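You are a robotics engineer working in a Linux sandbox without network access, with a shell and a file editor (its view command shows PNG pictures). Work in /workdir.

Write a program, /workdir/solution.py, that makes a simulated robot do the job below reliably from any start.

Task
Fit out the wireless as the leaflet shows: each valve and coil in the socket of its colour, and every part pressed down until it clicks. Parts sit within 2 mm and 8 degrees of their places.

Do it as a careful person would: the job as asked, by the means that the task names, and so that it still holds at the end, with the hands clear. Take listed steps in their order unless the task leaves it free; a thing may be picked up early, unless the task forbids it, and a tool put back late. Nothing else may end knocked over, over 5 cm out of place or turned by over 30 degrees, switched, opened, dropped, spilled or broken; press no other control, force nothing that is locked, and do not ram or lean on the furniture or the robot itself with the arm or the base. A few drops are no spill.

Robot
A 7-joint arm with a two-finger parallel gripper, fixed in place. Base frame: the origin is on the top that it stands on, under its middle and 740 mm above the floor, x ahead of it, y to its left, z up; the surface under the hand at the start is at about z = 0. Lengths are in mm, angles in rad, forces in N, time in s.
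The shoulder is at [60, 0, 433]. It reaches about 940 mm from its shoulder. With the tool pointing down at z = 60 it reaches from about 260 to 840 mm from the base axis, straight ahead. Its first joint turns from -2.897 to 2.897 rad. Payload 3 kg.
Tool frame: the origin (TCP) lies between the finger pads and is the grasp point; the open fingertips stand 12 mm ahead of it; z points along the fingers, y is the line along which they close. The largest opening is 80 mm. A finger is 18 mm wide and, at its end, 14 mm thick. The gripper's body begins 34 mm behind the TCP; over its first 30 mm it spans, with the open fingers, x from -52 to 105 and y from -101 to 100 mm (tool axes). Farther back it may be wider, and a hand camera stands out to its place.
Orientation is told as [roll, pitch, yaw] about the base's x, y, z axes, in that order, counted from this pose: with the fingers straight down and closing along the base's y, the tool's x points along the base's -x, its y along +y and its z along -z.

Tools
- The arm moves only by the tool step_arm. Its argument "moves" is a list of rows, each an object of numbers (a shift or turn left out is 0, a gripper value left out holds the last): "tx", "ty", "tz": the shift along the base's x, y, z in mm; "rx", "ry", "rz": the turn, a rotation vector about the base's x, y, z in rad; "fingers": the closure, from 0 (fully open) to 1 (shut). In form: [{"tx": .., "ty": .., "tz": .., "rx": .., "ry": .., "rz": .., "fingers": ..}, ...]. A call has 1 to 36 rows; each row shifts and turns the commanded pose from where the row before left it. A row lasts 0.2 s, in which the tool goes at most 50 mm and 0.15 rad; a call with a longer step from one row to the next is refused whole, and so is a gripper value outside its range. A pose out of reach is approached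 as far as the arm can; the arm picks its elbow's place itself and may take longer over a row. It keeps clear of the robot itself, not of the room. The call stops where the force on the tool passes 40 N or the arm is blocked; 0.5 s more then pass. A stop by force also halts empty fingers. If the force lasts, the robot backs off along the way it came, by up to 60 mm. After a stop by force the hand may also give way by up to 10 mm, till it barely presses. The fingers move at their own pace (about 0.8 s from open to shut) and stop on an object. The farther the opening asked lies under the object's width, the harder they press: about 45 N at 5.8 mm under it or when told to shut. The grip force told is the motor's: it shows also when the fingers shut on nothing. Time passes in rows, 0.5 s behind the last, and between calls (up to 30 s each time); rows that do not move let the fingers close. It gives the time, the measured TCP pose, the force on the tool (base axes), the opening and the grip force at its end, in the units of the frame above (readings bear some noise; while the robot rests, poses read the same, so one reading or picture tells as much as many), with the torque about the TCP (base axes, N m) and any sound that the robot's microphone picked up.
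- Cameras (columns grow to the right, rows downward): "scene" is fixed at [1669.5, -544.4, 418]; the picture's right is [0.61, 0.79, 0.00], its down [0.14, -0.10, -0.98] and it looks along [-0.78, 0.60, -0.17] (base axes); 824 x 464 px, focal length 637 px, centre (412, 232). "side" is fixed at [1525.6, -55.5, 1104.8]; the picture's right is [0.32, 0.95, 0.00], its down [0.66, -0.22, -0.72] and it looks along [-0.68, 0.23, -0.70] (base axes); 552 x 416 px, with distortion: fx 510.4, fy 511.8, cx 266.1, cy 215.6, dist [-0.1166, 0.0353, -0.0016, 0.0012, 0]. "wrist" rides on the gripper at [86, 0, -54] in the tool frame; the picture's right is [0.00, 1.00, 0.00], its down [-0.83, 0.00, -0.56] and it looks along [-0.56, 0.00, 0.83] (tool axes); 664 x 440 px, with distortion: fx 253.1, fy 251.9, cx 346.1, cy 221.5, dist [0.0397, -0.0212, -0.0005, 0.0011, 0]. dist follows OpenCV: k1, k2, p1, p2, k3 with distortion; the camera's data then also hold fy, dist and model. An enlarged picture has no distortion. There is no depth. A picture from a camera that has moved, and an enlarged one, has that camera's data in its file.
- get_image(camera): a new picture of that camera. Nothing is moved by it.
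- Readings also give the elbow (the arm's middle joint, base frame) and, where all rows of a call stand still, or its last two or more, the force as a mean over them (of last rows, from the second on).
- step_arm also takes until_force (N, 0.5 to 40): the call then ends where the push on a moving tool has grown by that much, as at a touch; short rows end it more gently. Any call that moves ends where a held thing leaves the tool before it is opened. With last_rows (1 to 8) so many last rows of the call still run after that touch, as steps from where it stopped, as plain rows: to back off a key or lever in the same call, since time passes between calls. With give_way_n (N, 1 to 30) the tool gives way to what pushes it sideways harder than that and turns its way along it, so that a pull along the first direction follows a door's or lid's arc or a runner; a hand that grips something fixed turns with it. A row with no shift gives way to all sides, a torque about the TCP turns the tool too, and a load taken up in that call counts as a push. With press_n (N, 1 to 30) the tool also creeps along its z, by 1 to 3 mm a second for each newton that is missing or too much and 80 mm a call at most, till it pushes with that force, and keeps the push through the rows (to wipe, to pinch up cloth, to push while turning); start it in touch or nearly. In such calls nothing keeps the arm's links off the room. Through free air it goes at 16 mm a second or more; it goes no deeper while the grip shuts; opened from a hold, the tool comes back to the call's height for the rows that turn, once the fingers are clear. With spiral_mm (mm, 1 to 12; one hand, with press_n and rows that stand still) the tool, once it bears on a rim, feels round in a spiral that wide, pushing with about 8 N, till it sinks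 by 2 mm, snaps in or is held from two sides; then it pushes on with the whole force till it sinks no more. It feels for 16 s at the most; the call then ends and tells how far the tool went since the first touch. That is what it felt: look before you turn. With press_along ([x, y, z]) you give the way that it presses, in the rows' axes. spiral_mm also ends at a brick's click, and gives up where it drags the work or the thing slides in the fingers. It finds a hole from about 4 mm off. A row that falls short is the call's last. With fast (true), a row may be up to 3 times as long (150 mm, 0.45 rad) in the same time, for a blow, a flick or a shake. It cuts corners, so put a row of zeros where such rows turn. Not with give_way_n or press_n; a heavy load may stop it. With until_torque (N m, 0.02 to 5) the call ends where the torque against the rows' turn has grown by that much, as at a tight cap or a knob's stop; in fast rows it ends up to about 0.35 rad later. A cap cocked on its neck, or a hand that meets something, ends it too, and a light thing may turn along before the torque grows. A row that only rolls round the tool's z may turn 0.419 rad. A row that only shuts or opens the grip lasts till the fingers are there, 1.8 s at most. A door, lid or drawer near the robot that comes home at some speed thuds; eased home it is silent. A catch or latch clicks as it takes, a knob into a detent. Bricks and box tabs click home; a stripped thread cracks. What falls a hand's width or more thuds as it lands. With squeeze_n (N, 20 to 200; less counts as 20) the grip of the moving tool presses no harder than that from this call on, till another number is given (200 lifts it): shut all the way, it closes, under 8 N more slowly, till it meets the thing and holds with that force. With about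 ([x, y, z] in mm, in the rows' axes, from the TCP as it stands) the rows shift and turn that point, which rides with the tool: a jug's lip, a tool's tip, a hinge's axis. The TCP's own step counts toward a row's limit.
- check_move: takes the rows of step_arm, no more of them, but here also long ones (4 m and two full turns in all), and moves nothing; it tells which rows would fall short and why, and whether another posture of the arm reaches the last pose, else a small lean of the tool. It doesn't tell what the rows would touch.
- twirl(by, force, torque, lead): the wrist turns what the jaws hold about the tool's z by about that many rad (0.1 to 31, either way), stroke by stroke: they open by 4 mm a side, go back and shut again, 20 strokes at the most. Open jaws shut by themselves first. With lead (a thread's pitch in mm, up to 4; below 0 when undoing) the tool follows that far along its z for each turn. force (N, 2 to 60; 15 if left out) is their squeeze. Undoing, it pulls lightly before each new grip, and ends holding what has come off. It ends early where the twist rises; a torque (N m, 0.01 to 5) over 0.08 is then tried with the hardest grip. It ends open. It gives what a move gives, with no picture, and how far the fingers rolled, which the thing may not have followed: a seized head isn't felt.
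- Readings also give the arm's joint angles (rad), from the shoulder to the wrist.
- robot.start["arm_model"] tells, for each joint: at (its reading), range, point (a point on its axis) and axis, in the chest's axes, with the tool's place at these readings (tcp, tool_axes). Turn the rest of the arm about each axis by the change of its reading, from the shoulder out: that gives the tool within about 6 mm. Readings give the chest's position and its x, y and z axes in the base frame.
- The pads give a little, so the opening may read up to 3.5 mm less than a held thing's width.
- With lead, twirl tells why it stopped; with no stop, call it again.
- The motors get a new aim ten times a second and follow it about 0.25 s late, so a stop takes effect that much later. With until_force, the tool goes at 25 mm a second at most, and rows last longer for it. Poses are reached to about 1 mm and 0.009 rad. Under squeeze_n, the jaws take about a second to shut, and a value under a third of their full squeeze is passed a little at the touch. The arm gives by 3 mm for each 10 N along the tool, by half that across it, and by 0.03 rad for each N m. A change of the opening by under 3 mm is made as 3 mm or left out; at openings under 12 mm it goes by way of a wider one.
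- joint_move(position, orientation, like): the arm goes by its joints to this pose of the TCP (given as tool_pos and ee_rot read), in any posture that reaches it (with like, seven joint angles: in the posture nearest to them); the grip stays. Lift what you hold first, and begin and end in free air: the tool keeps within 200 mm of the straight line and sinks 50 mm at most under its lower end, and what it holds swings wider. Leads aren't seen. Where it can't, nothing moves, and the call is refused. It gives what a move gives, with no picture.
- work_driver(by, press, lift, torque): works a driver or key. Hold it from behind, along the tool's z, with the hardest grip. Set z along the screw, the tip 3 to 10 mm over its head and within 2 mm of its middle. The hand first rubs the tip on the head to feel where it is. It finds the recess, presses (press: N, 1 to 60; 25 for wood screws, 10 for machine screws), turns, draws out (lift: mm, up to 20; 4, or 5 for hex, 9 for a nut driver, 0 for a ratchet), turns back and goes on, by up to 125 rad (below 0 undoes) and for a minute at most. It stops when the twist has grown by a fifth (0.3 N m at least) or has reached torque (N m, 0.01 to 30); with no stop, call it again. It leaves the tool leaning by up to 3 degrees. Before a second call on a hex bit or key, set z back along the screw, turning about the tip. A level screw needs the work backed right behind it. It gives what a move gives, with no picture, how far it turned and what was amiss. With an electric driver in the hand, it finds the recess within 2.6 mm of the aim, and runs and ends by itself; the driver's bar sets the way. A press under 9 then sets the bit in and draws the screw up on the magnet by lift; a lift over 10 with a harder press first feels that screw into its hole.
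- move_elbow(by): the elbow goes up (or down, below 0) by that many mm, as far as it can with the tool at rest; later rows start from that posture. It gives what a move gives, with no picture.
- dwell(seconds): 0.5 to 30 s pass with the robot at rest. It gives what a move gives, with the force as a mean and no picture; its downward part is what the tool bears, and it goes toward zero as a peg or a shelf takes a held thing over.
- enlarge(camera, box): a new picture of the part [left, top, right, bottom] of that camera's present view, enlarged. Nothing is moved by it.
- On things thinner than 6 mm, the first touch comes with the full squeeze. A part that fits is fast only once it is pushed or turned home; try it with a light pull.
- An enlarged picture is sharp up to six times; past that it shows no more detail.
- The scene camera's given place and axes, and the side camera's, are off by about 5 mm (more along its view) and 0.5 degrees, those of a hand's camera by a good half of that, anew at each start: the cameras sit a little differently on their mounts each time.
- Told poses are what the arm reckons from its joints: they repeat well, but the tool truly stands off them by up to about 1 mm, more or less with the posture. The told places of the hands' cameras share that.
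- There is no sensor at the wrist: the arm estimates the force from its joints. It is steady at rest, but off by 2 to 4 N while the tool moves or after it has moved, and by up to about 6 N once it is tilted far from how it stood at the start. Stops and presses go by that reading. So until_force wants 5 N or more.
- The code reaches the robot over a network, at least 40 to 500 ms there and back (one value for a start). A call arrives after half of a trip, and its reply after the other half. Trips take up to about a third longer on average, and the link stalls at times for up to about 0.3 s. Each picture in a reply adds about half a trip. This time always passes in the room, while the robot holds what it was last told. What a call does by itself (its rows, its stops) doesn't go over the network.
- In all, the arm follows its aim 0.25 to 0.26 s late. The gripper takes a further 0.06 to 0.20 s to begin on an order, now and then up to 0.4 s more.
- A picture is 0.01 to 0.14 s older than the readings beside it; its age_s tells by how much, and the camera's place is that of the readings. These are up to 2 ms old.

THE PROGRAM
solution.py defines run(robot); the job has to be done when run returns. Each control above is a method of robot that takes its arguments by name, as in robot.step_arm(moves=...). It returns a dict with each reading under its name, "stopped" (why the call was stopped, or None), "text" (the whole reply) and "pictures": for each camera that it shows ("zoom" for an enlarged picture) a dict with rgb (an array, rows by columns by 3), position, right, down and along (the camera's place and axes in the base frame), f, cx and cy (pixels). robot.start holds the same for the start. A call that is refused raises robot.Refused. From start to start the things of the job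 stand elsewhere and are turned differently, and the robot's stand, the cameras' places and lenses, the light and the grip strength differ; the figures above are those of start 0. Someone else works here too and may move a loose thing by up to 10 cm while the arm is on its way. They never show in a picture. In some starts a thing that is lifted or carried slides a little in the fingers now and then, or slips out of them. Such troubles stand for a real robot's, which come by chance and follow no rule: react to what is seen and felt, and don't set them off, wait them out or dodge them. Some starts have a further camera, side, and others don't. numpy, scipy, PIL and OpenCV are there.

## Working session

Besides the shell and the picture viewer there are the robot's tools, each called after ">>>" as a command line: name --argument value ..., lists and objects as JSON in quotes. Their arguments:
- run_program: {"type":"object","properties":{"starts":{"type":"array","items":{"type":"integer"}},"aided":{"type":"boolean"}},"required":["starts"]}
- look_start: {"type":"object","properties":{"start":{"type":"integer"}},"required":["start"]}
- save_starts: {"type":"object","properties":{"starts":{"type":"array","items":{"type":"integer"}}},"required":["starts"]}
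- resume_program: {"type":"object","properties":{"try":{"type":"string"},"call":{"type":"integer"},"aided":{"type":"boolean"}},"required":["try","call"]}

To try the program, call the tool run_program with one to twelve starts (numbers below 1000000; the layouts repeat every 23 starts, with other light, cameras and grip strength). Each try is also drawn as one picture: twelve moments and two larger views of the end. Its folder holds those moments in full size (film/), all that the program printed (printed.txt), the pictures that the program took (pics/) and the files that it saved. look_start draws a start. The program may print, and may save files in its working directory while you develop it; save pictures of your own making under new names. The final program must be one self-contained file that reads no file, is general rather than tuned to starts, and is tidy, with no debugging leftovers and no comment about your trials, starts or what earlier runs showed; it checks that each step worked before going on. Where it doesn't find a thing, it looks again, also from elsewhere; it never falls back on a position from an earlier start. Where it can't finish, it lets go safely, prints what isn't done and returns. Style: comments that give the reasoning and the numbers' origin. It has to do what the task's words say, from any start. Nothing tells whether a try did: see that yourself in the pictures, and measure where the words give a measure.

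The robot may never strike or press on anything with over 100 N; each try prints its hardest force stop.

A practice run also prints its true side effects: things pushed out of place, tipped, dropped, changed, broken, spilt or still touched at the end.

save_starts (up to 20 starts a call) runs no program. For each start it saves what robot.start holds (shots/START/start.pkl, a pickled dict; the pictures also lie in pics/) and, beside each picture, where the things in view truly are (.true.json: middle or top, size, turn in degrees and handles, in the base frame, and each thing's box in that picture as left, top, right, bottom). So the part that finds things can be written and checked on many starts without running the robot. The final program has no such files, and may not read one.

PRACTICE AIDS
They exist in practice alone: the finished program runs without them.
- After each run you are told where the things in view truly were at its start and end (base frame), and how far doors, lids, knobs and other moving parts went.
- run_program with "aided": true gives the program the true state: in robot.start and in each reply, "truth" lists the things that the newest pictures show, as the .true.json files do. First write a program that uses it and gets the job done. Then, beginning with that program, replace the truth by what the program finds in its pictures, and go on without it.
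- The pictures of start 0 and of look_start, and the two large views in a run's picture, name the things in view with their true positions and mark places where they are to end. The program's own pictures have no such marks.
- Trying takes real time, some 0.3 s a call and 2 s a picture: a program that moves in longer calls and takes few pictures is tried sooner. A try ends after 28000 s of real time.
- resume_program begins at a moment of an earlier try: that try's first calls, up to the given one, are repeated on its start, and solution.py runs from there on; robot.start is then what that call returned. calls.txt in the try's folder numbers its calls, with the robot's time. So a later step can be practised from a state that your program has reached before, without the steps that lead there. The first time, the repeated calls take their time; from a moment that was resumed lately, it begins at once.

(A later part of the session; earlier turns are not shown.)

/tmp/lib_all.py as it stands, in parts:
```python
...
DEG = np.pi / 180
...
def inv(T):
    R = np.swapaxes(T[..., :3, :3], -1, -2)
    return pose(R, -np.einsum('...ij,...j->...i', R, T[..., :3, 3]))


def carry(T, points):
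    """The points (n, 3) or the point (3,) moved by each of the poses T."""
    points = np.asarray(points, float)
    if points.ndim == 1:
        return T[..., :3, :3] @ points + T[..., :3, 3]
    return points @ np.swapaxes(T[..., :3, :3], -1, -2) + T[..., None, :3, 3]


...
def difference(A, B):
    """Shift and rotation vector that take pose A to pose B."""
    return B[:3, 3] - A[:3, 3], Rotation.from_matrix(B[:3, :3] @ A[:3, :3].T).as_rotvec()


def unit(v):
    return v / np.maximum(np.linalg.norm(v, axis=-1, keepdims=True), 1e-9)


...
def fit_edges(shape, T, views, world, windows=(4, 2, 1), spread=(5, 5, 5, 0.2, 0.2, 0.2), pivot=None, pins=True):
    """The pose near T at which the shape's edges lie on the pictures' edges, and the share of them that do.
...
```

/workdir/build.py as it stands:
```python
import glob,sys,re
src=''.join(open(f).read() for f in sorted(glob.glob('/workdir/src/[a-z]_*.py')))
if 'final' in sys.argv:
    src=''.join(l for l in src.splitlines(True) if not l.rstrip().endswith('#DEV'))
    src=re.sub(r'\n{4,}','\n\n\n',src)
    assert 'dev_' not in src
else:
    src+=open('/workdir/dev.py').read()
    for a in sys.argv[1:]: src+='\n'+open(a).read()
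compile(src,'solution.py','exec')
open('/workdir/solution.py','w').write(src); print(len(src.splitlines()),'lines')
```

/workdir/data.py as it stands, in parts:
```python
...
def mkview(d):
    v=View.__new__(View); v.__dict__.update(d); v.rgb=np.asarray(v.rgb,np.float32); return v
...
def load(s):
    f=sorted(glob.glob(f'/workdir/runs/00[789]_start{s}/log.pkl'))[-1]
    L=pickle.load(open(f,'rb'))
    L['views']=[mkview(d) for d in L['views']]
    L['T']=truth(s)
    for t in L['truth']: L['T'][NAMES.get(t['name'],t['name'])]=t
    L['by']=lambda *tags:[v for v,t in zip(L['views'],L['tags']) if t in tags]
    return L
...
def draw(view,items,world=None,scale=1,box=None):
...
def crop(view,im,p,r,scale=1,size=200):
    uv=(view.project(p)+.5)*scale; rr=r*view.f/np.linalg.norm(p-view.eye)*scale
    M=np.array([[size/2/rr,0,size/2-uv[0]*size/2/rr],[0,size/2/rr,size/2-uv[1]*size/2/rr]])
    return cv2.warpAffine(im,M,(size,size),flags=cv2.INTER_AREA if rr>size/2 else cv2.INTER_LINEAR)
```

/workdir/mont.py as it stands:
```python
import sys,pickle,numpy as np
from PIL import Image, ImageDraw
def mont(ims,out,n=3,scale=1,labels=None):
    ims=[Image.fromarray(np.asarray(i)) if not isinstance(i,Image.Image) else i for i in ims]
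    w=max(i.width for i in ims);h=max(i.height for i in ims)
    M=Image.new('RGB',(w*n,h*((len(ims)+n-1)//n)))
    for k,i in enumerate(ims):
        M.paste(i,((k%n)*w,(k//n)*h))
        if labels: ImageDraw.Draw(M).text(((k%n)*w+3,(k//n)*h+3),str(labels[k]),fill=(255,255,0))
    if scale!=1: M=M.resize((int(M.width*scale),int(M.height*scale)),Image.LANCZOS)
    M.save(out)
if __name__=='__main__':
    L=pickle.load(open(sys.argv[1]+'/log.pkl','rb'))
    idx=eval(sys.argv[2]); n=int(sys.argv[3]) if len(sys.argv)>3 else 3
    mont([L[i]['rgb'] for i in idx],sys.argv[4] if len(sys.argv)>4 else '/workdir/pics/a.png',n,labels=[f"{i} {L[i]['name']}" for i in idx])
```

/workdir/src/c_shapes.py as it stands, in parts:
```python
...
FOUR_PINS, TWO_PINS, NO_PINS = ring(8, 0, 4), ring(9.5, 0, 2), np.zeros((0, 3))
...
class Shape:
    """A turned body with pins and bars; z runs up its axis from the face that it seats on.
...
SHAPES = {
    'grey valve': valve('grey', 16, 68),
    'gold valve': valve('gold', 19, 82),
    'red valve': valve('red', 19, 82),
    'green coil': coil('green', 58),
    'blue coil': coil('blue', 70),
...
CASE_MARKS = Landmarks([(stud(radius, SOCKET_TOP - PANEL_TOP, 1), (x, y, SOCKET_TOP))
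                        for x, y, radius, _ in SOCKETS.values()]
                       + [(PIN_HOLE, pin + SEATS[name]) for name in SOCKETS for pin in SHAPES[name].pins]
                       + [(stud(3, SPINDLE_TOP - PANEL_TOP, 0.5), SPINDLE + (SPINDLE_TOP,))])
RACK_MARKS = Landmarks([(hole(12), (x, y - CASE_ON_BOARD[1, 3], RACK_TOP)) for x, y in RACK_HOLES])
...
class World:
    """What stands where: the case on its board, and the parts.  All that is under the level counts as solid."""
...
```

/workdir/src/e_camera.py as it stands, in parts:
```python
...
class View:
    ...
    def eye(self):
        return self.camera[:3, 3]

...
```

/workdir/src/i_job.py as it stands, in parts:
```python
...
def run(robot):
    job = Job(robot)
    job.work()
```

```bash
cd /workdir; cut -c1-150 runs/010_start10/notes.txt | head -190
cat > show.py <<'E'
import sys
from data import *
def log(run):
    d=sorted(glob.glob(f'/workdir/runs/*{run}*'))[-1] if not run.startswith('runs') else run
    L=pickle.load(open(d+'/log.pkl','rb'))
    for v in L['views']: v['rgb']=cv2.imdecode(v['rgb'],1)
    L['views']=[mkview(v) for v in L['views']]
    c=[n for n in L['notes'] if 'white' in n][0]; L.update(case=c['case'],white=c['white'],corr=c['correction'])
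    for v in L['views']: v.camera=v.told@L['corr']
    return L
MARKS={'case':CASE_MARKS,'rack':RACK_MARKS}
if __name__=='__main__':
    L=log(sys.argv[1]); ims=[]; lab=[]
    for a in sys.argv[2].split(','):
        if a[0]=='v': ims.append(L['views'][int(a[1:])].rgb.astype(np.uint8)); lab.append(a); continue
        n=L['notes'][int(a)]
        for k in n['views'][-4:]:
            items=[(MARKS.get(s,s),T) for s,T in n.get('items',[])]
            ims.append(draw(L['views'][k],items,World(L['case'],{a:b for a,b in n['parts'].items() if a not in dict(n.get('items',[]))}))); lab.append('v%d '%k+n['line'][:90])
    n=min(len(ims),2 if len(ims)<=4 else 3)
    mont(ims,'pics/a.png',n,float(sys.argv[3]) if len(sys.argv)>3 else 1 if n<3 else .8,lab)
E
```

```text
0 t17 case [ 481.04 -175.13   -0.34] 23 
1 t34 search red valve 1.84 47.60 0.43 ['v7', 'v8']
2 t34 search blue coil 2.35 131.20 0.31 ['v7', 'v8']
3 t34 search green coil 2.60 95.83 0.32 ['v7', 'v8']
4 t34 search gold valve 2.46 63.59 0.49 ['v7', 'v8']
5 t34 search can 2.22 87.74 0.39 ['v7', 'v8']
6 t34 search grey valve 2.27 59.76 0.51 ['v7', 'v8']
7 t34 search knob 1.74 88.98 0.40 ['v7', 'v8']
8 t34 search aerial 1.71 157.39 0.35 ['v7', 'v8']
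9 t34 == next grey valve [] 
10 t76 inspect grey valve 2.03 33.59 0.42 0.82 ['v9', 'v10']
11 t76 spin grey valve 21.52 ['v9', 'v10']
12 t76   beside green coil 1.81 14.20 0.46 2.23 ['v9', 'v10']
13 t76   beside gold valve 2.27 29.40 0.44 1.88 ['v9', 'v10']
14 t76   beside can 1.82 37.38 0.47 3.12 ['v9', 'v10']
15 t76   beside knob 1.30 15.98 0.50 1.97 ['v9', 'v10']
16 t76 grip grey valve 2.61 h44 a50 t80 32.00 
17 t84 before grey valve 52.00 0.60 2.55 18.36 [-0.23  0.46 -0.26] 0.61 ['v11']
18 t88 at grip [-0.75 -0.08 -0.23] [ 0. -0. -0.] [ 1.4  1.6 -1.3] 
19 t90 gripped 30.60 32.00 [ 1.7  1.7 -1.3] 
20 t93 held grey valve 0.58 7.36 1.47 h44 a50 t92 ['v12']
21 t93 seat costs 2.07 
22 t108 held grey valve 0.54 14.87 0.88 h44 a51 t82 ['v13']
23 t108 sight 0.55 [0.66 0.13 0.34] ['v14']
24 t112   entering [-0.18 -0.41 13.44] [-0.15  0.22 -0.13] 
25 t113   touched [-0.54 -0.55  4.82] [-7.   1.5 -4.7] 
26 t114   press [-0.35 -0.62  4.67] [-8.5  0.3  2.3] [] 
27 t115   press [-0.31 -0.62  4.68] [-9.4  0.6  9.9] [] 
28 t116   press [-0.24 -0.28  3.23] [-9.4 -1.  11.7] [] 
29 t117   press [-0.21  0.07  0.71] [-8.6 -2.3 13.3] ['snap'] 
30 t118 pressed grey valve True [-0.21  0.07  0.71] [-4.3  0.2  0.1] 
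31 t122 == next can [] 
32 t141 inspect can 1.90 67.39 0.36 3.79 ['v15', 'v16']
33 t141   beside gold valve 1.69 31.94 0.47 2.08 ['v15', 'v16']
34 t141   beside knob 1.83 23.94 0.46 1.87 ['v15', 'v16']
35 t141   beside aerial 0.00 21.52 0.56 3.85 ['v15', 'v16']
36 t141 grip can 4.43 h56 a80 t90 51.00 
37 t155 before can 57.00 0.54 2.17 33.76 [-0.35  0.59 -0.68] 0.96 ['v17']
38 t159 at grip [-0.49  0.54 -0.17] [ 0.  0. -0.] [-0.9  0.   0.3] 
39 t161 gripped 49.80 51.00 [-1.1 -0.1  0.6] 
40 t164 held can 0.52 inf 1.22 h56 a80 t90 ['v18']
41 t164 seat costs 1.35 
42 t179 held can 0.58 inf 0.10 h56 a80 t90 ['v19']
43 t179 sight 0.00 [0. 0. 0.] ['v20']
44 t187   entering [ 0.35  0.21 13.99] [-0.03  0.02 -0.01] 
45 t189   touched [ 0.36 -0.14  1.29] [-4.5 -0.6 -5.4] 
46 t190   press [ 0.35 -0.04  1.29] [-3.6 -1.3  2.3] [] 
47 t191   press [ 0.36 -0.04  1.19] [-4.9 -0.6 10.5] [] 
48 t192   press [ 0.35 -0.09  1.19] [-5.9  0.1 18.4] [] 
49 t193   press [ 0.31 -0.43  1.11] [-6.8  0.9 30.2] [] 
50 t194 pressed can False [ 0.3  -0.49  1.11] [-5.1 -0.5 -0.8] 
51 t198 == next gold valve [] 
52 t216 inspect gold valve 1.88 36.34 0.45 1.08 ['v21', 'v22']
53 t216 spin gold valve 31.19 ['v21', 'v22']
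54 t216   beside red valve 0.85 21.25 0.30 2.65 ['v21', 'v22']
55 t216   beside blue coil 1.82 25.51 0.50 2.11 ['v21', 'v22']
56 t216   beside green coil 1.27 21.57 0.64 0.52 ['v21', 'v22']
57 t216   beside knob 1.50 23.00 0.50 1.90 ['v21', 'v22']
58 t216   beside aerial 1.01 17.99 0.58 1.42 ['v21', 'v22']
59 t216 grip gold valve 1.13 h40 a45 t70 38.00 
60 t233 before gold valve 58.00 0.63 2.56 19.56 [-0.2   0.14 -0.6 ] 1.33 ['v23']
61 t237 at grip [ 0.3   0.11 -0.5 ] [-0.  0.  0.] [-2.8  0.4 -0.5] 
62 t238 gripped 37.50 38.00 [-2.7  0.2 -0.8] 
63 t241 held gold valve 0.64 15.67 1.69 h38 a46 t71 ['v24']
64 t241 seat costs 1.27 
65 t255 held gold valve 0.63 41.84 0.39 h38 a46 t71 ['v25']
66 t255 sight 0.66 [-0.48  0.01  0.18] ['v26']
67 t259   entering [-0.07 -0.27 13.47] [ 0.06  0.06 -0.13] 
68 t261   touched [ 0.03 -0.37 11.47] [-1.8  2.8 -0.1] 
69 t264   entering [ 0.17  0.15 13.78] [ 0.1   0.17 -0.13] 
70 t265   touched [-0.43 -0.5   5.39] [ 0.4  3.3 -7.7] 
71 t266   press [-0.45 -0.62  5.38] [-3.4  1.1  0.9] [] 
72 t267   press [-0.35 -0.56  5.29] [-5.8  0.1  7.1] [] 
73 t268   press [ 0.05 -0.56  5.09] [-6.5 -0.2 12.6] [] 
74 t269   press [ 0.97 -0.66  4.16] [-7.1 -0.6 18.4] [] 
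75 t270   press [ 1.19 -0.83  2.45] [-4.3  0.1 17.4] [] 
76 t271   press [ 0.93 -0.94  0.64] [-4.1 -0.1 20.1] ['snap'] 
77 t272 pressed gold valve True [ 0.93 -0.84  0.64] [-0.6  3.7 -4.5] 
78 t276 == next red valve [] 
79 t286 inspect red valve 1.72 36.21 0.38 5.43 ['v27', 'v28']
80 t286 spin red valve 35.41 ['v27', 'v28']
81 t286   beside blue coil 2.20 20.43 0.51 2.11 ['v27', 'v28']
82 t286 grip red valve 1.27 h40 a45 t60 38.00 
83 t304 before red valve 48.00 0.56 2.33 20.73 [ 0.26  0.28 -0.59] 1.59 ['v29']
84 t308 at grip [-0.2   0.26 -0.24] [-0.  0. -0.] [ 0.  -0.7 -0.8] 
85 t309 gripped 37.20 38.00 [ 0.1 -0.8 -1. ] 
86 t312 held red valve 0.56 29.50 1.79 h38 a46 t59 ['v30']
87 t312 seat costs 1.12 
88 t327 held red valve 0.68 33.76 0.30 h38 a46 t60 ['v31']
89 t327 sight 0.52 [-0.64 -0.13  0.17] ['v32']
90 t332   entering [-0.08 -0.12 13.04] [-0.1   0.17 -0.07] 
91 t334   touched [ 0.02 -0.02 11.44] [-0.7  3.  -0.7] 
92 t338   entering [ 0.01  0.28 13.73] [ 0.32 -0.14 -0.09] 
93 t339   touched [-0.49 -0.26  5.83] [-0.5  1.6 -5.4] 
94 t340   press [-0.39 -0.26  5.83] [-1.2  2.  -0.6] [] 
95 t341   press [-0.36 -0.27  5.75] [-5.2  2.1 10.1] [] 
96 t342   press [ 0.05 -0.52  5.16] [-5.8  1.3 14.4] [] 
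97 t343   press [ 1.07 -0.82  4.31] [-5.6  0.  16.9] [] 
98 t344   press [ 1.3  -0.88  3.79] [-6.6  0.4 22.2] [] 
99 t345   press [ 1.54 -0.73  1.41] [-4.1  0.5 19.4] ['snap'] 
100 t346 pressed red valve True [ 1.64 -0.78  1.29] [-3.1  0.5 -2.5] 
101 t350 == next aerial [] 
102 t369 inspect aerial 2.18 45.16 0.36 5.04 ['v33', 'v34']
103 t369   beside blue coil 2.39 21.83 0.58 1.42 ['v33', 'v34']
104 t369   beside green coil 2.61 22.20 0.51 1.42 ['v33', 'v34']
105 t369 grip aerial 1.69 h125 a50 t-0 8.00 
106 t382 before aerial 28.00 0.44 2.64 25.49 [0.56 0.45 0.16] 3.03 ['v35']
107 t386 at grip [ 0.06 -0.76 11.19] [-0.  0.  0.] [-2.3  1.5  0.1] 
108 t388 !! SETBACK <run_path>.Setback: the hand met something at the aerial 
109 t389 == next aerial [] 
110 t405 inspect aerial 2.02 43.86 0.32 3.74 ['v36', 'v37']
111 t405   beside blue coil 2.21 24.55 0.65 0.28 ['v36', 'v37']
112 t405   beside green coil 2.66 21.39 0.53 0.36 ['v36', 'v37']
113 t405 grip aerial 1.69 h125 a50 t-0 8.00 
114 t418 before aerial 28.00 0.49 2.57 25.63 [-0.96  1.93 -1.77] 2.88 ['v38']
115 t422 at grip [ 0.24 -0.2  11.62] [-0.  0. -0.] [-0.9  2.   0.8] 
116 t424 !! SETBACK <run_path>.Setback: the hand met something at the aerial 
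117 t425 == next aerial [] 
118 t439 inspect aerial 2.08 44.90 0.40 2.33 ['v39', 'v40']
119 t439   beside blue coil 2.18 24.58 0.65 0.09 ['v39', 'v40']
120 t439   beside green coil 2.70 21.39 0.53 0.06 ['v39', 'v40']
121 t439 grip aerial 1.66 h125 a50 t-0 8.00 
122 t453 before aerial 28.00 0.43 2.63 25.48 [ 0.07  1.83 -1.81] 4.93 ['v41']
123 t453 !! SETBACK <run_path>.Setback: the aerial has moved 
124 t455 == next aerial [] 
125 t470 inspect aerial 2.12 44.51 0.41 1.11 ['v42', 'v43']
126 t470   beside blue coil 2.19 24.55 0.65 0.29 ['v42', 'v43']
127 t470   beside green coil 2.67 21.39 0.54 0.16 ['v42', 'v43']
128 t470 grip aerial 1.68 h125 a50 t-0 8.00 
129 t485 before aerial 28.00 0.47 2.62 25.56 [-0.37  2.13 -1.85] 3.25 ['v44']
130 t489 at grip [ 0.55 -0.37 11.43] [ 0.  0. -0.] [-0.8  1.1  0.6] 
131 t490 !! SETBACK <run_path>.Setback: the hand met something at the aerial 
132 t492 == next aerial [] 
133 t507 inspect aerial 2.06 44.60 0.36 0.94 ['v45', 'v46']
134 t507   beside blue coil 2.16 24.57 0.65 0.35 ['v45', 'v46']
135 t507   beside green coil 2.68 21.40 0.54 0.29 ['v45', 'v46']
136 t507 grip aerial 1.66 h125 a50 t-0 8.00 
137 t521 before aerial 28.00 0.44 2.59 25.57 [ 0.34  2.39 -2.2 ] 3.27 ['v47']
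138 t525 at grip [ 0.33 -0.39 11.17] [-0. -0.  0.] [ 0.2  1.4 -0.8] 
139 t526 !! SETBACK <run_path>.Setback: the hand met something at the aerial 
140 t528 == next aerial [] 
141 t543 inspect aerial 2.05 43.88 0.32 2.14 ['v48', 'v49']
142 t543   beside blue coil 2.19 24.57 0.65 0.37 ['v48', 'v49']
143 t543   beside green coil 2.65 21.42 0.54 0.55 ['v48', 'v49']
144 t543 grip aerial 1.68 h125 a50 t-0 8.00 
145 t556 before aerial 28.00 0.48 2.66 25.58 [-0.6   1.49 -1.89] 2.68 ['v50']
146 t560 at grip [ 0.43 -0.34 11.96] [-0.    0.01 -0.  ] [-2.7  1.7  1.6] 
147 t562 !! SETBACK <run_path>.Setback: the hand met something at the aerial 
148 t563 == next aerial [] 
149 t577 inspect aerial 2.07 44.86 0.39 1.71 ['v51', 'v52']
150 t577   beside blue coil 2.26 24.58 0.65 0.20 ['v51', 'v52']
151 t577   beside green coil 2.71 21.39 0.53 0.39 ['v51', 'v52']
152 t577 grip aerial 1.68 h125 a50 t-0 8.00 
153 t592 before aerial 28.00 0.48 2.61 25.61 [ 0.18  2.19 -1.94] 3.12 ['v53']
154 t596 at grip [ 0.83 -0.99 11.03] [-0.  0.  0.] [-0.5  1.3  2.6] 
155 t597 !! SETBACK <run_path>.Setback: the hand met something at the aerial 
156 t599 == next aerial [] 
157 t614 inspect aerial 2.12 45.11 0.35 1.01 ['v54', 'v55']
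158 t614   beside blue coil 2.26 24.54 0.66 0.25 ['v54', 'v55']
159 t614   beside green coil 2.73 21.39 0.52 0.22 ['v54', 'v55']
160 t614 grip aerial 1.70 h125 a50 t-0 8.00 
161 t628 before aerial 28.00 0.48 2.59 25.57 [-0.37  2.04 -1.82] 3.13 ['v56']
162 t633 at grip [ 0.66 -0.86 11.89] [-0.    0.01 -0.  ] [-0.6  0.4  1.7] 
163 t634 !! SETBACK <run_path>.Setback: the hand met something at the aerial 
164 t635 == next aerial [] 
165 t650 inspect aerial 2.07 44.71 0.37 0.44 ['v57', 'v58']
166 t650   beside blue coil 2.18 24.58 0.64 0.20 ['v57', 'v58']
167 t650   beside green coil 2.68 21.38 0.52 0.31 ['v57', 'v58']
168 t650 grip aerial 1.69 h125 a50 t-0 8.00 
169 t665 before aerial 28.00 0.47 2.63 25.61 [-0.    2.08 -1.8 ] 2.84 ['v59']
170 t670 at grip [ 0.92  0.04 11.32] [-0.  0. -0.] [-1.1  1.6  2.3] 
171 t671 !! SETBACK <run_path>.Setback: the hand met something at the aerial 
172 t671 !! CRASH aiting[0], True)))
    ~~~~~~~~~^^^^^^^^^^^^^^^^^^^^^^^^^^^^^^^^^^^^^^^^^^^^^^^^^^^^^^^^^
  File "solution.py", line 2031, in free
    return self.move(name, to_seat)
           ~~~~~~~~~^^^^^^^^^^^^^^^
  File "solution.py", line 2012, in move
    pins_seen = self.take(name, grip, width)
  File "solution.py", line 1832, in take
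    raise Setback(f'the hand met something at the {name}')
<run_path>.Setback: the hand met something at the aerial

During handling of the above exception, another exception occurred:

Traceback (most recent call last):
  File "solution.py", line 2128, in run
    _run(robot)
    ~~~~^^^^^^^
  File "solution.py", line 2075, in run
```

```bash
cd /workdir; python show.py 010_start10 102,106,114,42,43,65,66,88 0.8; grep -n "" runs/010_start10/calls.txt | sed -n '262,275p' | cut -c1-330
```

```text
262:262 405.5 s enlarge
263:263 409.0 s step_arm
264:264 410.9 s joint_move
265:265 412.8 s joint_move
266:266 414.6 s joint_move
267:267 416.5 s joint_move
268:268 418.4 s joint_move
269:269 418.6 s enlarge
270:270 421.2 s step_arm
271:271 422.4 s step_arm
272:272 423.6 s step_arm
273:273 425.0 s step_arm
274:274 426.1 s step_arm
275:275 428.5 s joint_move
```

View /workdir/pics/a.png

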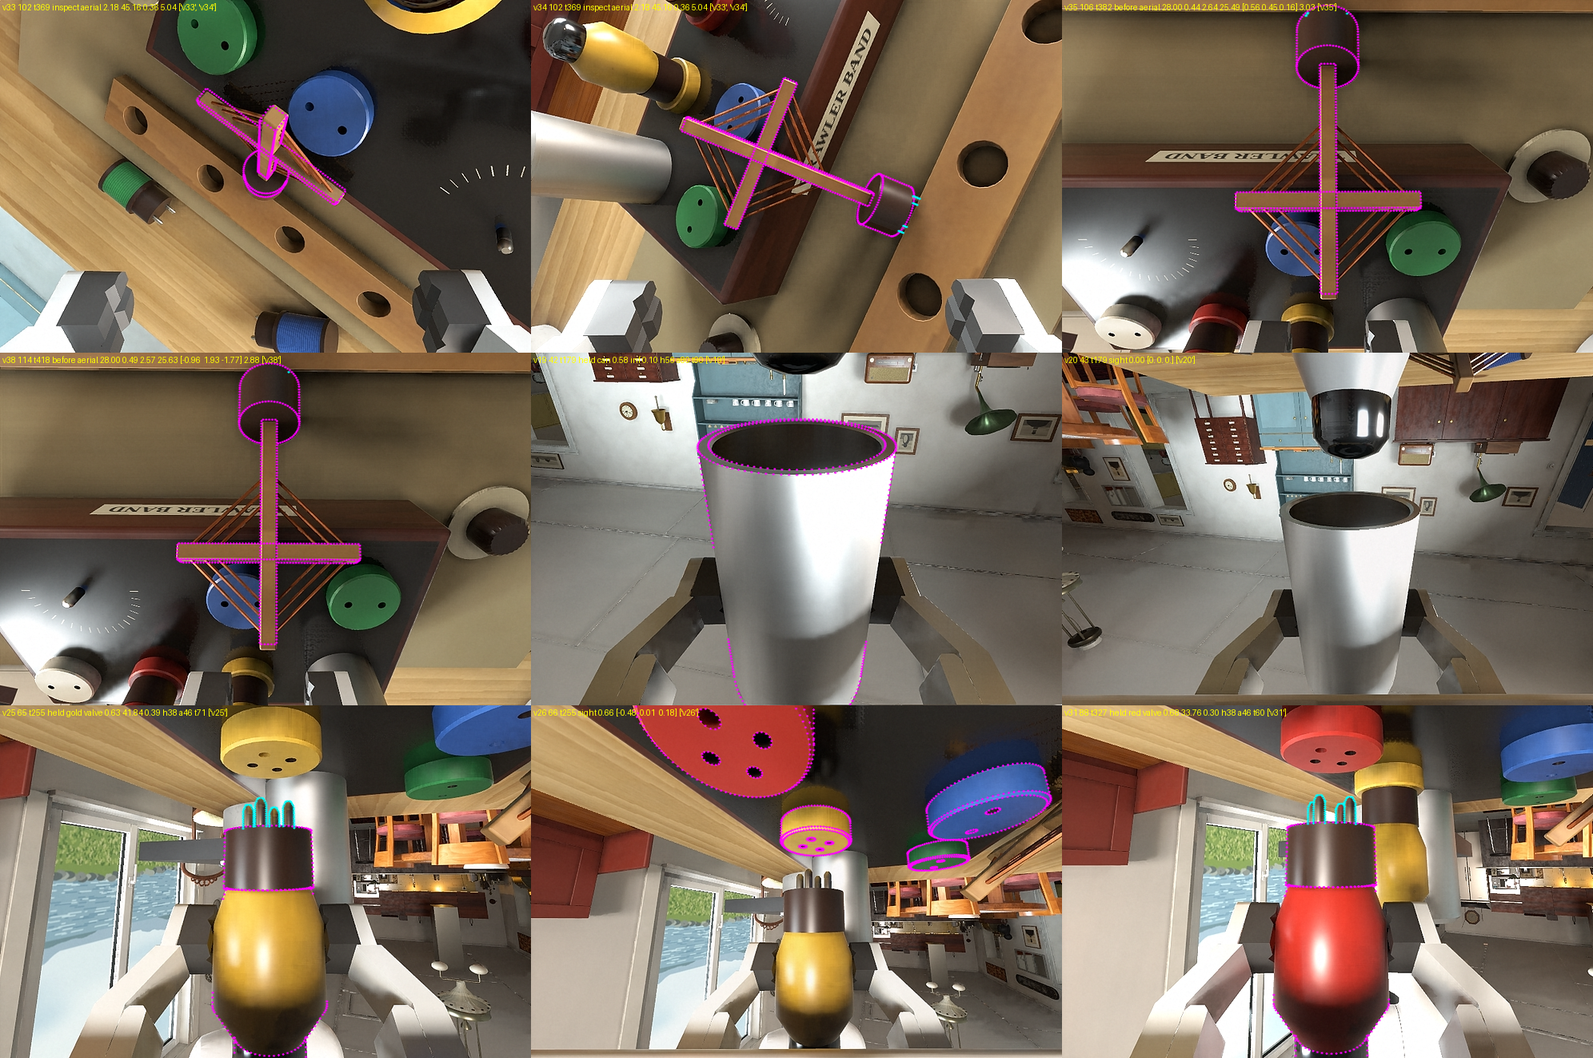

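```bash
cd /workdir; awk '$2>338 && $2<351' runs/010_start10/calls.txt; cat > solution.py <<'E'
import numpy as np
def run(robot):
    def show(r,tag):
        t=[t for t in robot.get_image(camera='wrist')['truth'] if 'red' in t['name']]
        print(tag,r['tool_pos'],r['ee_rot'],r['wrist_force'],r.get('heard'),[(x['centre'],x['tilt'],x['foot_top_z']) for x in t])
    show(robot.start,'start')
    show(robot.step_arm(moves=[{'tx':-1.5}]),'x-1.5')
    show(robot.step_arm(moves=[{'tx':-1.5}]),'x-1.5')
    show(robot.step_arm(moves=[{'tz':-2,'tx':-1}]),'z-2')
    show(robot.step_arm(moves=[{'tx':-1.5}]),'x-1.5')
    show(robot.step_arm(moves=[{'tx':-3}]),'x-3')
    show(robot.step_arm(moves=[{'tz':9,'tx':5}]),'unload')
    show(robot.step_arm(moves=[{'fingers':0.25}]),'open')
E
```

```text
217 339.0 s step_arm
218 340.0 s step_arm
219 341.0 s step_arm
220 342.0 s step_arm
221 343.0 s step_arm
222 344.0 s step_arm
223 345.0 s step_arm
224 345.9 s step_arm
225 347.3 s step_arm
226 348.9 s step_arm
227 350.1 s step_arm
```

>>> resume_program --try "010_start10" --call 223 --aided true

```text
start 10: the program ran to its end; ended at 356 s after 15 calls; force stops 0; side effects: none; picture: runs/011_start10/film.png
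truly, at the start (base frame, mm): grey radio valve middle [226.0, -392.0, 26.0], turned -179.0 degrees; gold radio valve middle [202.0, -310.0, 29.0], turned 67.0 degrees; red radio valve middle [715.0, -358.0, 29.0], turned -42.0 degrees; green tuning coil middle [346.0, -423.0, 19.0], turned 0.0 degrees; blue tuning coil middle [537.0, -445.0, 19.0], turned -45.0 degrees; frame aerial middle [437.0, -266.0, 63.0], turned -2.0 degrees; screening can middle [194.0, -238.0, 35.0], turned 80.0 degrees; tuning knob middle [280.0, -236.0, 24.0], turned 126.0 degrees; wireless case middle [480.0, -175.0, 46.0], turned 0.0 degrees; beige work board middle [480.0, -240.0, 12.0], turned 0.0 degrees
truly, at the end (base frame, mm): grey radio valve middle [382.0, -136.0, 109.0], turned 90.0 degrees; gold radio valve middle [453.0, -137.0, 116.0], turned 0.0 degrees; red radio valve middle [517.0, -136.0, 116.0], turned -89.0 degrees; green tuning coil middle [346.0, -423.0, 19.0], turned 0.0 degrees; blue tuning coil middle [537.0, -445.0, 19.0], turned -46.0 degrees; frame aerial middle [437.0, -267.0, 63.0], turned 0.0 degrees; screening can middle [382.0, -137.0, 115.0], turned 91.0 degrees; tuning knob middle [280.0, -236.0, 24.0], turned 126.0 degrees; wireless case middle [480.0, -175.0, 46.0], turned 0.0 degrees; beige work board middle [480.0, -240.0, 12.0], turned 0.0 degrees; wireless leaflet middle [850.0, 25.0, 133.0], turned 0.0 degrees
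start [523.1, -138.8, 119.7] [0.005, -0.794, 2.608] [-4.1, 0.5, 19.4] snap [([520.0, -137.0, 117.0], 2, [69.0, 164.0])]
x-1.5 [522.8, -138.8, 119.4] [0.0, -0.789, 2.616] [-2.0, -0.6, 17.6] None [([520.0, -137.0, 116.0], 2, [69.0, 164.0])]
x-1.5 [522.1, -138.9, 119.1] [-0.005, -0.784, 2.622] [1.5, 0.3, 14.8] None [([519.0, -137.0, 116.0], 2, [69.0, 163.0])]
z-2 [521.1, -138.6, 118.5] [-0.009, -0.782, 2.625] [2.8, 1.3, 17.5] None [([518.0, -137.0, 116.0], 0, [69.0, 162.0])]
x-1.5 [520.9, -138.6, 118.4] [-0.012, -0.782, 2.627] [2.7, 1.9, 19.1] None [([518.0, -137.0, 116.0], 0, [69.0, 162.0])]
x-3 [520.6, -138.5, 118.4] [-0.014, -0.78, 2.627] [12.8, 1.1, 15.4] None [([518.0, -137.0, 116.0], 0, [69.0, 162.0])]
unload [519.9, -138.3, 118.7] [-0.011, -0.782, 2.624] [7.5, -0.7, -6.4] None [([518.0, -136.0, 116.0], 1, [69.0, 163.0])]
open [519.8, -138.2, 118.7] [-0.011, -0.784, 2.623] [-1.5, 2.5, -0.2] None [([517.0, -136.0, 116.0], 1, [69.0, 163.0])]
```

```bash
cd /workdir
cat > t15.py <<'E'
from show import *
np.set_printoptions(suppress=True,precision=2,linewidth=160)
L=log('010_start10'); world=World(L['case'])
sh=SHAPES['aerial']
for n,vs in ((102,(33,34,35)),(110,(36,37,38)),(118,(39,40,41))):
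    T=L['notes'][n]['items'][0][1]; V=[L['views'][k] for k in vs]
    T,q=fit_edges(sh,T,V,world,(4,2,1,1),pins=False); print(n,q,T[:3,3],T[:3,2])
    for v in V:
        U,q=fit_edges(sh,T,[v],world,(4,2,1,1),pins=False); print('   ',round(q,2),carry(inv(T)@U,np.array([[0,0,0],[0,0,135.]])).ravel()-[0,0,0,0,0,135],inv(T)[:3,:3]@unit(v.eye-T[:3,3]))
    if n==110:
        ims=[crop(v,draw(v,[('aerial',T)],world,3),carry(T,(0,0,65)),85,3,800) for v in V[1:]]
        mont(ims,'pics/a.png',2)
E
python t15.py
```

```text
102 0.30903350119989126 [ 437.72 -313.21   17.71] [-0.    0.74  0.67]
    0.37 [-0.67  2.85 -3.36 -0.25 -0.73 -3.41] [-0.08  0.17  0.98]
    0.53 [ 0.37 -2.33 -0.07  0.14 -0.54 -0.08] [-0.05  0.92  0.38]
    0.47 [-0.46  0.42 -0.02 -0.42 -4.15 -0.1 ] [0.04 0.74 0.67]
110 0.2928046101544622 [ 438.1  -312.74   17.44] [-0.    0.73  0.68]
    0.4 [-1.08  3.71 -1.9  -1.26 -2.23 -2.03] [0.08 0.15 0.99]
    0.33 [ 0.91  1.54  1.08  0.26 -9.08  0.66] [0.13 0.97 0.2 ]
    0.49 [-0.07  1.18 -0.44 -0.2  -6.91 -0.68] [0.   0.72 0.7 ]
118 0.3055182321798325 [ 438.   -313.06   17.67] [-0.    0.73  0.68]
    0.4 [-1.15  3.27 -1.76 -1.17 -2.25 -1.87] [0.08 0.16 0.98]
    0.51 [ 1.12 -3.08 -0.14  0.9  -5.64 -0.17] [-0.1   0.92  0.38]
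    0.49 [-0.33  0.96 -0.57 -0.36 -8.08 -0.87] [-0.    0.73  0.68]
```

View /workdir/pics/a.png

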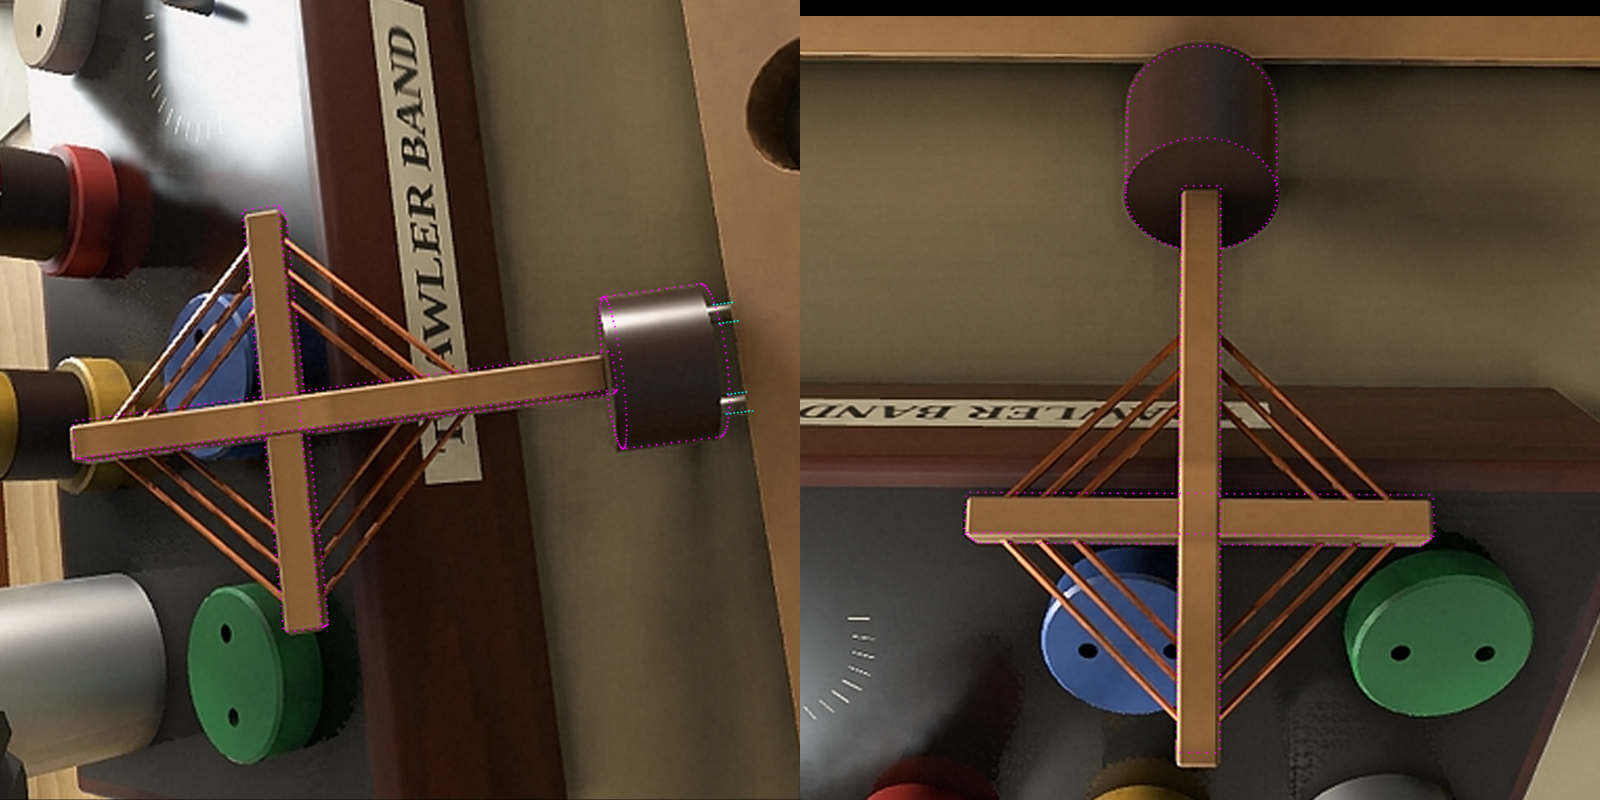

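```bash
cd /workdir; cat > tune.py <<'E'
from show import *
np.set_printoptions(suppress=True,precision=2,linewidth=160)
def tune(make,p,sets,steps=(1,.5,.25),pins=False):
    p=dict(p); Ts=[s[1] for s in sets]
    def ev(p):
        sh=make(**p); out=[fit_edges(sh,T,V,w,(2.5,1.5,1),pins=pins) for (V,_,w),T in zip(sets,Ts)]
        return np.mean([o[1] for o in out]),[o[0] for o in out]
    best,Ts=ev(p); best,Ts=ev(p)
    for st in steps:
        for rep in range(3):
            ch=False
            for k in p:
                for sg in (1,-1):
                    q=dict(p); q[k]+=sg*st; s,T2=ev(q)
                    if s>best+1e-3: best,Ts,p,ch=s,T2,q,True; break
            print(st,round(best,3),p,flush=True)
            if not ch: break
    return p,Ts
if __name__=='__main__':
    L=log('010_start10'); world=World(L['case'])
    sets=[([L['views'][k] for k in vs],L['notes'][n]['items'][0][1],world) for n,vs in ((102,(33,34)),(110,(36,37,38)),(118,(39,40,41)),(133,(45,46,47)))]
    def make(mx,my,top,ax,ay,az,c,h):
        return Shape([(0, 0, 'brown'), (0, 16, 'brown'), (h, 16, 'brown'), (h, 0, None)], ('brown', 10), TWO_PINS,
                    bars=[((-mx, -my, h), (mx, my, top)), ((-ax, -ay, c - az), (ax, ay, c + az))])
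    p,Ts=tune(make,dict(mx=4,my=3,top=136,ax=45,ay=3,az=4,c=91,h=20),sets)
    V=sets[1][0]; T=Ts[1]
    mont([crop(v,draw(v,[(make(**p),T)],world,3),carry(T,(0,0,65)),85,3,800) for v in V[1:]],'pics/a.png',2)
E
OMP_NUM_THREADS=1 python tune.py
```

```text
1 0.305 {'mx': 4, 'my': 4, 'top': 135, 'ax': 44, 'ay': 3, 'az': 4, 'c': 91, 'h': 19}
1 0.328 {'mx': 3, 'my': 4, 'top': 136, 'ax': 44, 'ay': 3, 'az': 4, 'c': 90, 'h': 19}
1 0.328 {'mx': 3, 'my': 4, 'top': 136, 'ax': 44, 'ay': 3, 'az': 4, 'c': 90, 'h': 19}
0.5 0.343 {'mx': 3, 'my': 4.5, 'top': 136.5, 'ax': 44.5, 'ay': 3, 'az': 4, 'c': 90, 'h': 19}
0.5 0.37 {'mx': 3.5, 'my': 4.5, 'top': 136.5, 'ax': 44.0, 'ay': 3, 'az': 4, 'c': 90, 'h': 19.5}
0.5 0.372 {'mx': 3.5, 'my': 4.5, 'top': 136.5, 'ax': 44.0, 'ay': 3, 'az': 4, 'c': 90, 'h': 20.0}
0.25 0.372 {'mx': 3.5, 'my': 4.5, 'top': 136.5, 'ax': 44.0, 'ay': 3, 'az': 4, 'c': 90, 'h': 20.0}
```

View /workdir/pics/a.png

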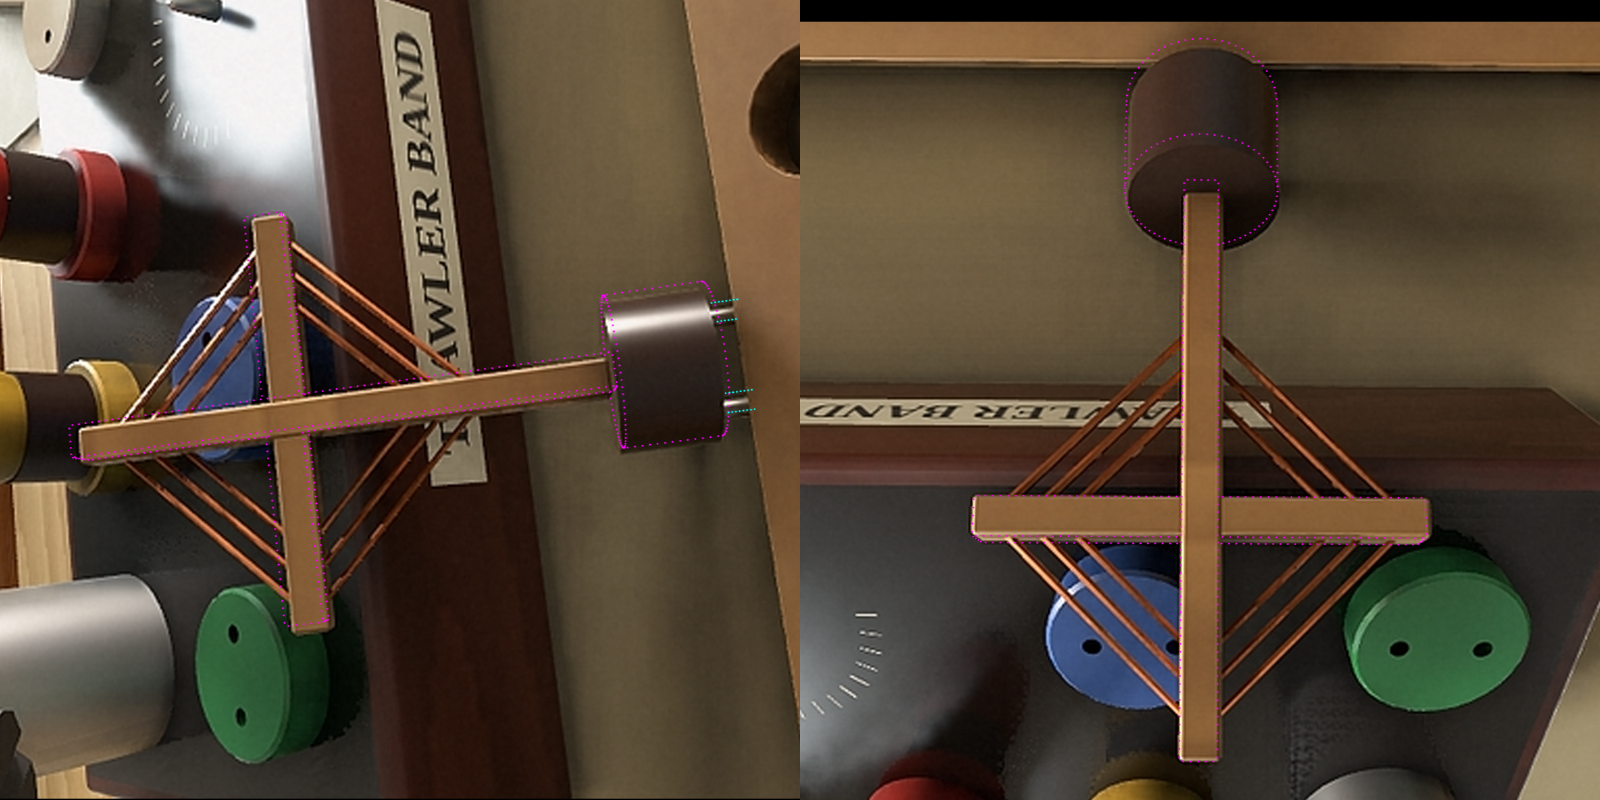

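```bash
cd /workdir; cat > t16.py <<'E'
from show import *
np.set_printoptions(suppress=True,precision=2,linewidth=160)
L=log('010_start10'); case=L['case']; print(difference(np.eye(4),L['corr']))
for n in L['notes']:
    if n['line'].split()[2] in('inspect','before') and 'aerial' in n['line'] and n['views'][0]<48:
        w=World(case,n['parts'])
        for k in n['views']:
            v=L['views'][k]
            T,q=fit_edges(CASE_MARKS,case,[v],w,(4,2,1,1),(1.5,1.5,1.5,.004,.004,.004),pivot=(-50,-40,80))
            print(k,round(q,2),carry(T,(-50,-40,80))-carry(case,(-50,-40,80)),difference(case,T)[1]/DEG,'look',v.camera[:3,2],'right',v.camera[:3,0],v.q)
E
python t16.py
```

```text
(array([ 0.16, -1.04, -0.11]), array([0., 0., 0.]))
33 0.64 [ 0.44 -0.1  -0.01] [-0.07 -0.12  0.05] look [-0.1  -0.58 -0.81] right [ 0.8   0.44 -0.42] [-0.27  0.4  -0.14  2.22 -0.26  0.91  0.88]
34 0.63 [-0.58 -0.05 -0.79] [-0.07 -0.02 -0.11] look [-0.1   0.58 -0.81] right [ 0.39 -0.73 -0.57] [-1.07  0.62  0.03  2.02  0.85  1.22  1.25]
35 0.64 [-0.18  0.85 -0.19] [-0.02  0.02  0.02] look [-0.01  0.6  -0.8 ] right [-1.   -0.01  0.01] [-0.97  0.35  0.36  2.55 -0.29  0.31 -1.93]
36 0.63 [ 0.5  -0.06  0.06] [-0.15 -0.18  0.03] look [ 0.11 -0.58 -0.81] right [ 0.92  0.37 -0.15] [-0.42  0.22 -0.09  2.53 -0.23  0.49  0.88]
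37 0.52 [-0.81  0.59 -0.91] [-0.13  0.02 -0.13] look [ 0.13  0.73 -0.67] right [-0.11 -0.66 -0.74] [-1.03  0.56 -0.09  2.22  1.2   1.13  1.49]
38 0.63 [-0.12  0.76  0.05] [-0.01  0.05  0.03] look [-0.    0.57 -0.82] right [-1.   -0.01 -0.  ] [-0.98  0.35  0.37  2.57 -0.41  0.28 -1.83]
39 0.64 [0.44 0.04 0.21] [-0.12 -0.17  0.05] look [ 0.1  -0.58 -0.81] right [ 0.92  0.37 -0.15] [-0.43  0.22 -0.08  2.52 -0.24  0.49  0.88]
40 0.64 [-0.77  0.15 -0.75] [-0.09  0.07 -0.07] look [-0.11  0.58 -0.81] right [-0.12 -0.82 -0.56] [-0.86  0.43 -0.09  2.27  1.03  0.9   1.62]
41 0.62 [-0.06  0.53  0.06] [-0.02  0.04  0.03] look [-0.    0.59 -0.81] right [-1.   -0.01 -0.  ] [-0.92  0.34  0.31  2.56 -0.27  0.28 -1.94]
42 0.64 [ 0.34 -0.18  0.2 ] [-0.17 -0.14  0.02] look [ 0.1  -0.58 -0.81] right [ 0.92  0.37 -0.16] [-0.4   0.22 -0.11  2.52 -0.23  0.5   0.88]
43 0.66 [-0.56  0.21 -0.71] [-0.07  0.05 -0.1 ] look [-0.1   0.58 -0.81] right [-0.12 -0.82 -0.57] [-0.84  0.43 -0.11  2.27  1.05  0.91  1.61]
44 0.64 [-0.23  0.82 -0.02] [-0.05  0.03  0.05] look [-0.03  0.58 -0.81] right [-1.   -0.02  0.02] [-0.87  0.34  0.28  2.55 -0.28  0.31 -1.94]
45 0.64 [ 0.52 -0.06  0.33] [-0.13 -0.15  0.03] look [ 0.1  -0.58 -0.81] right [ 0.91  0.38 -0.15] [-0.4   0.22 -0.12  2.52 -0.22  0.49  0.87]
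46 0.66 [-0.93  0.17 -0.82] [-0.08  0.03 -0.08] look [-0.1   0.58 -0.81] right [-0.12 -0.82 -0.57] [-0.84  0.43 -0.11  2.27  1.05  0.91  1.6 ]
47 0.63 [-0.11  0.47 -0.13] [-0.01  0.05  0.03] look [-0.02  0.58 -0.81] right [-1.   -0.01  0.01] [-0.91  0.34  0.31  2.56 -0.31  0.29 -1.91]
```

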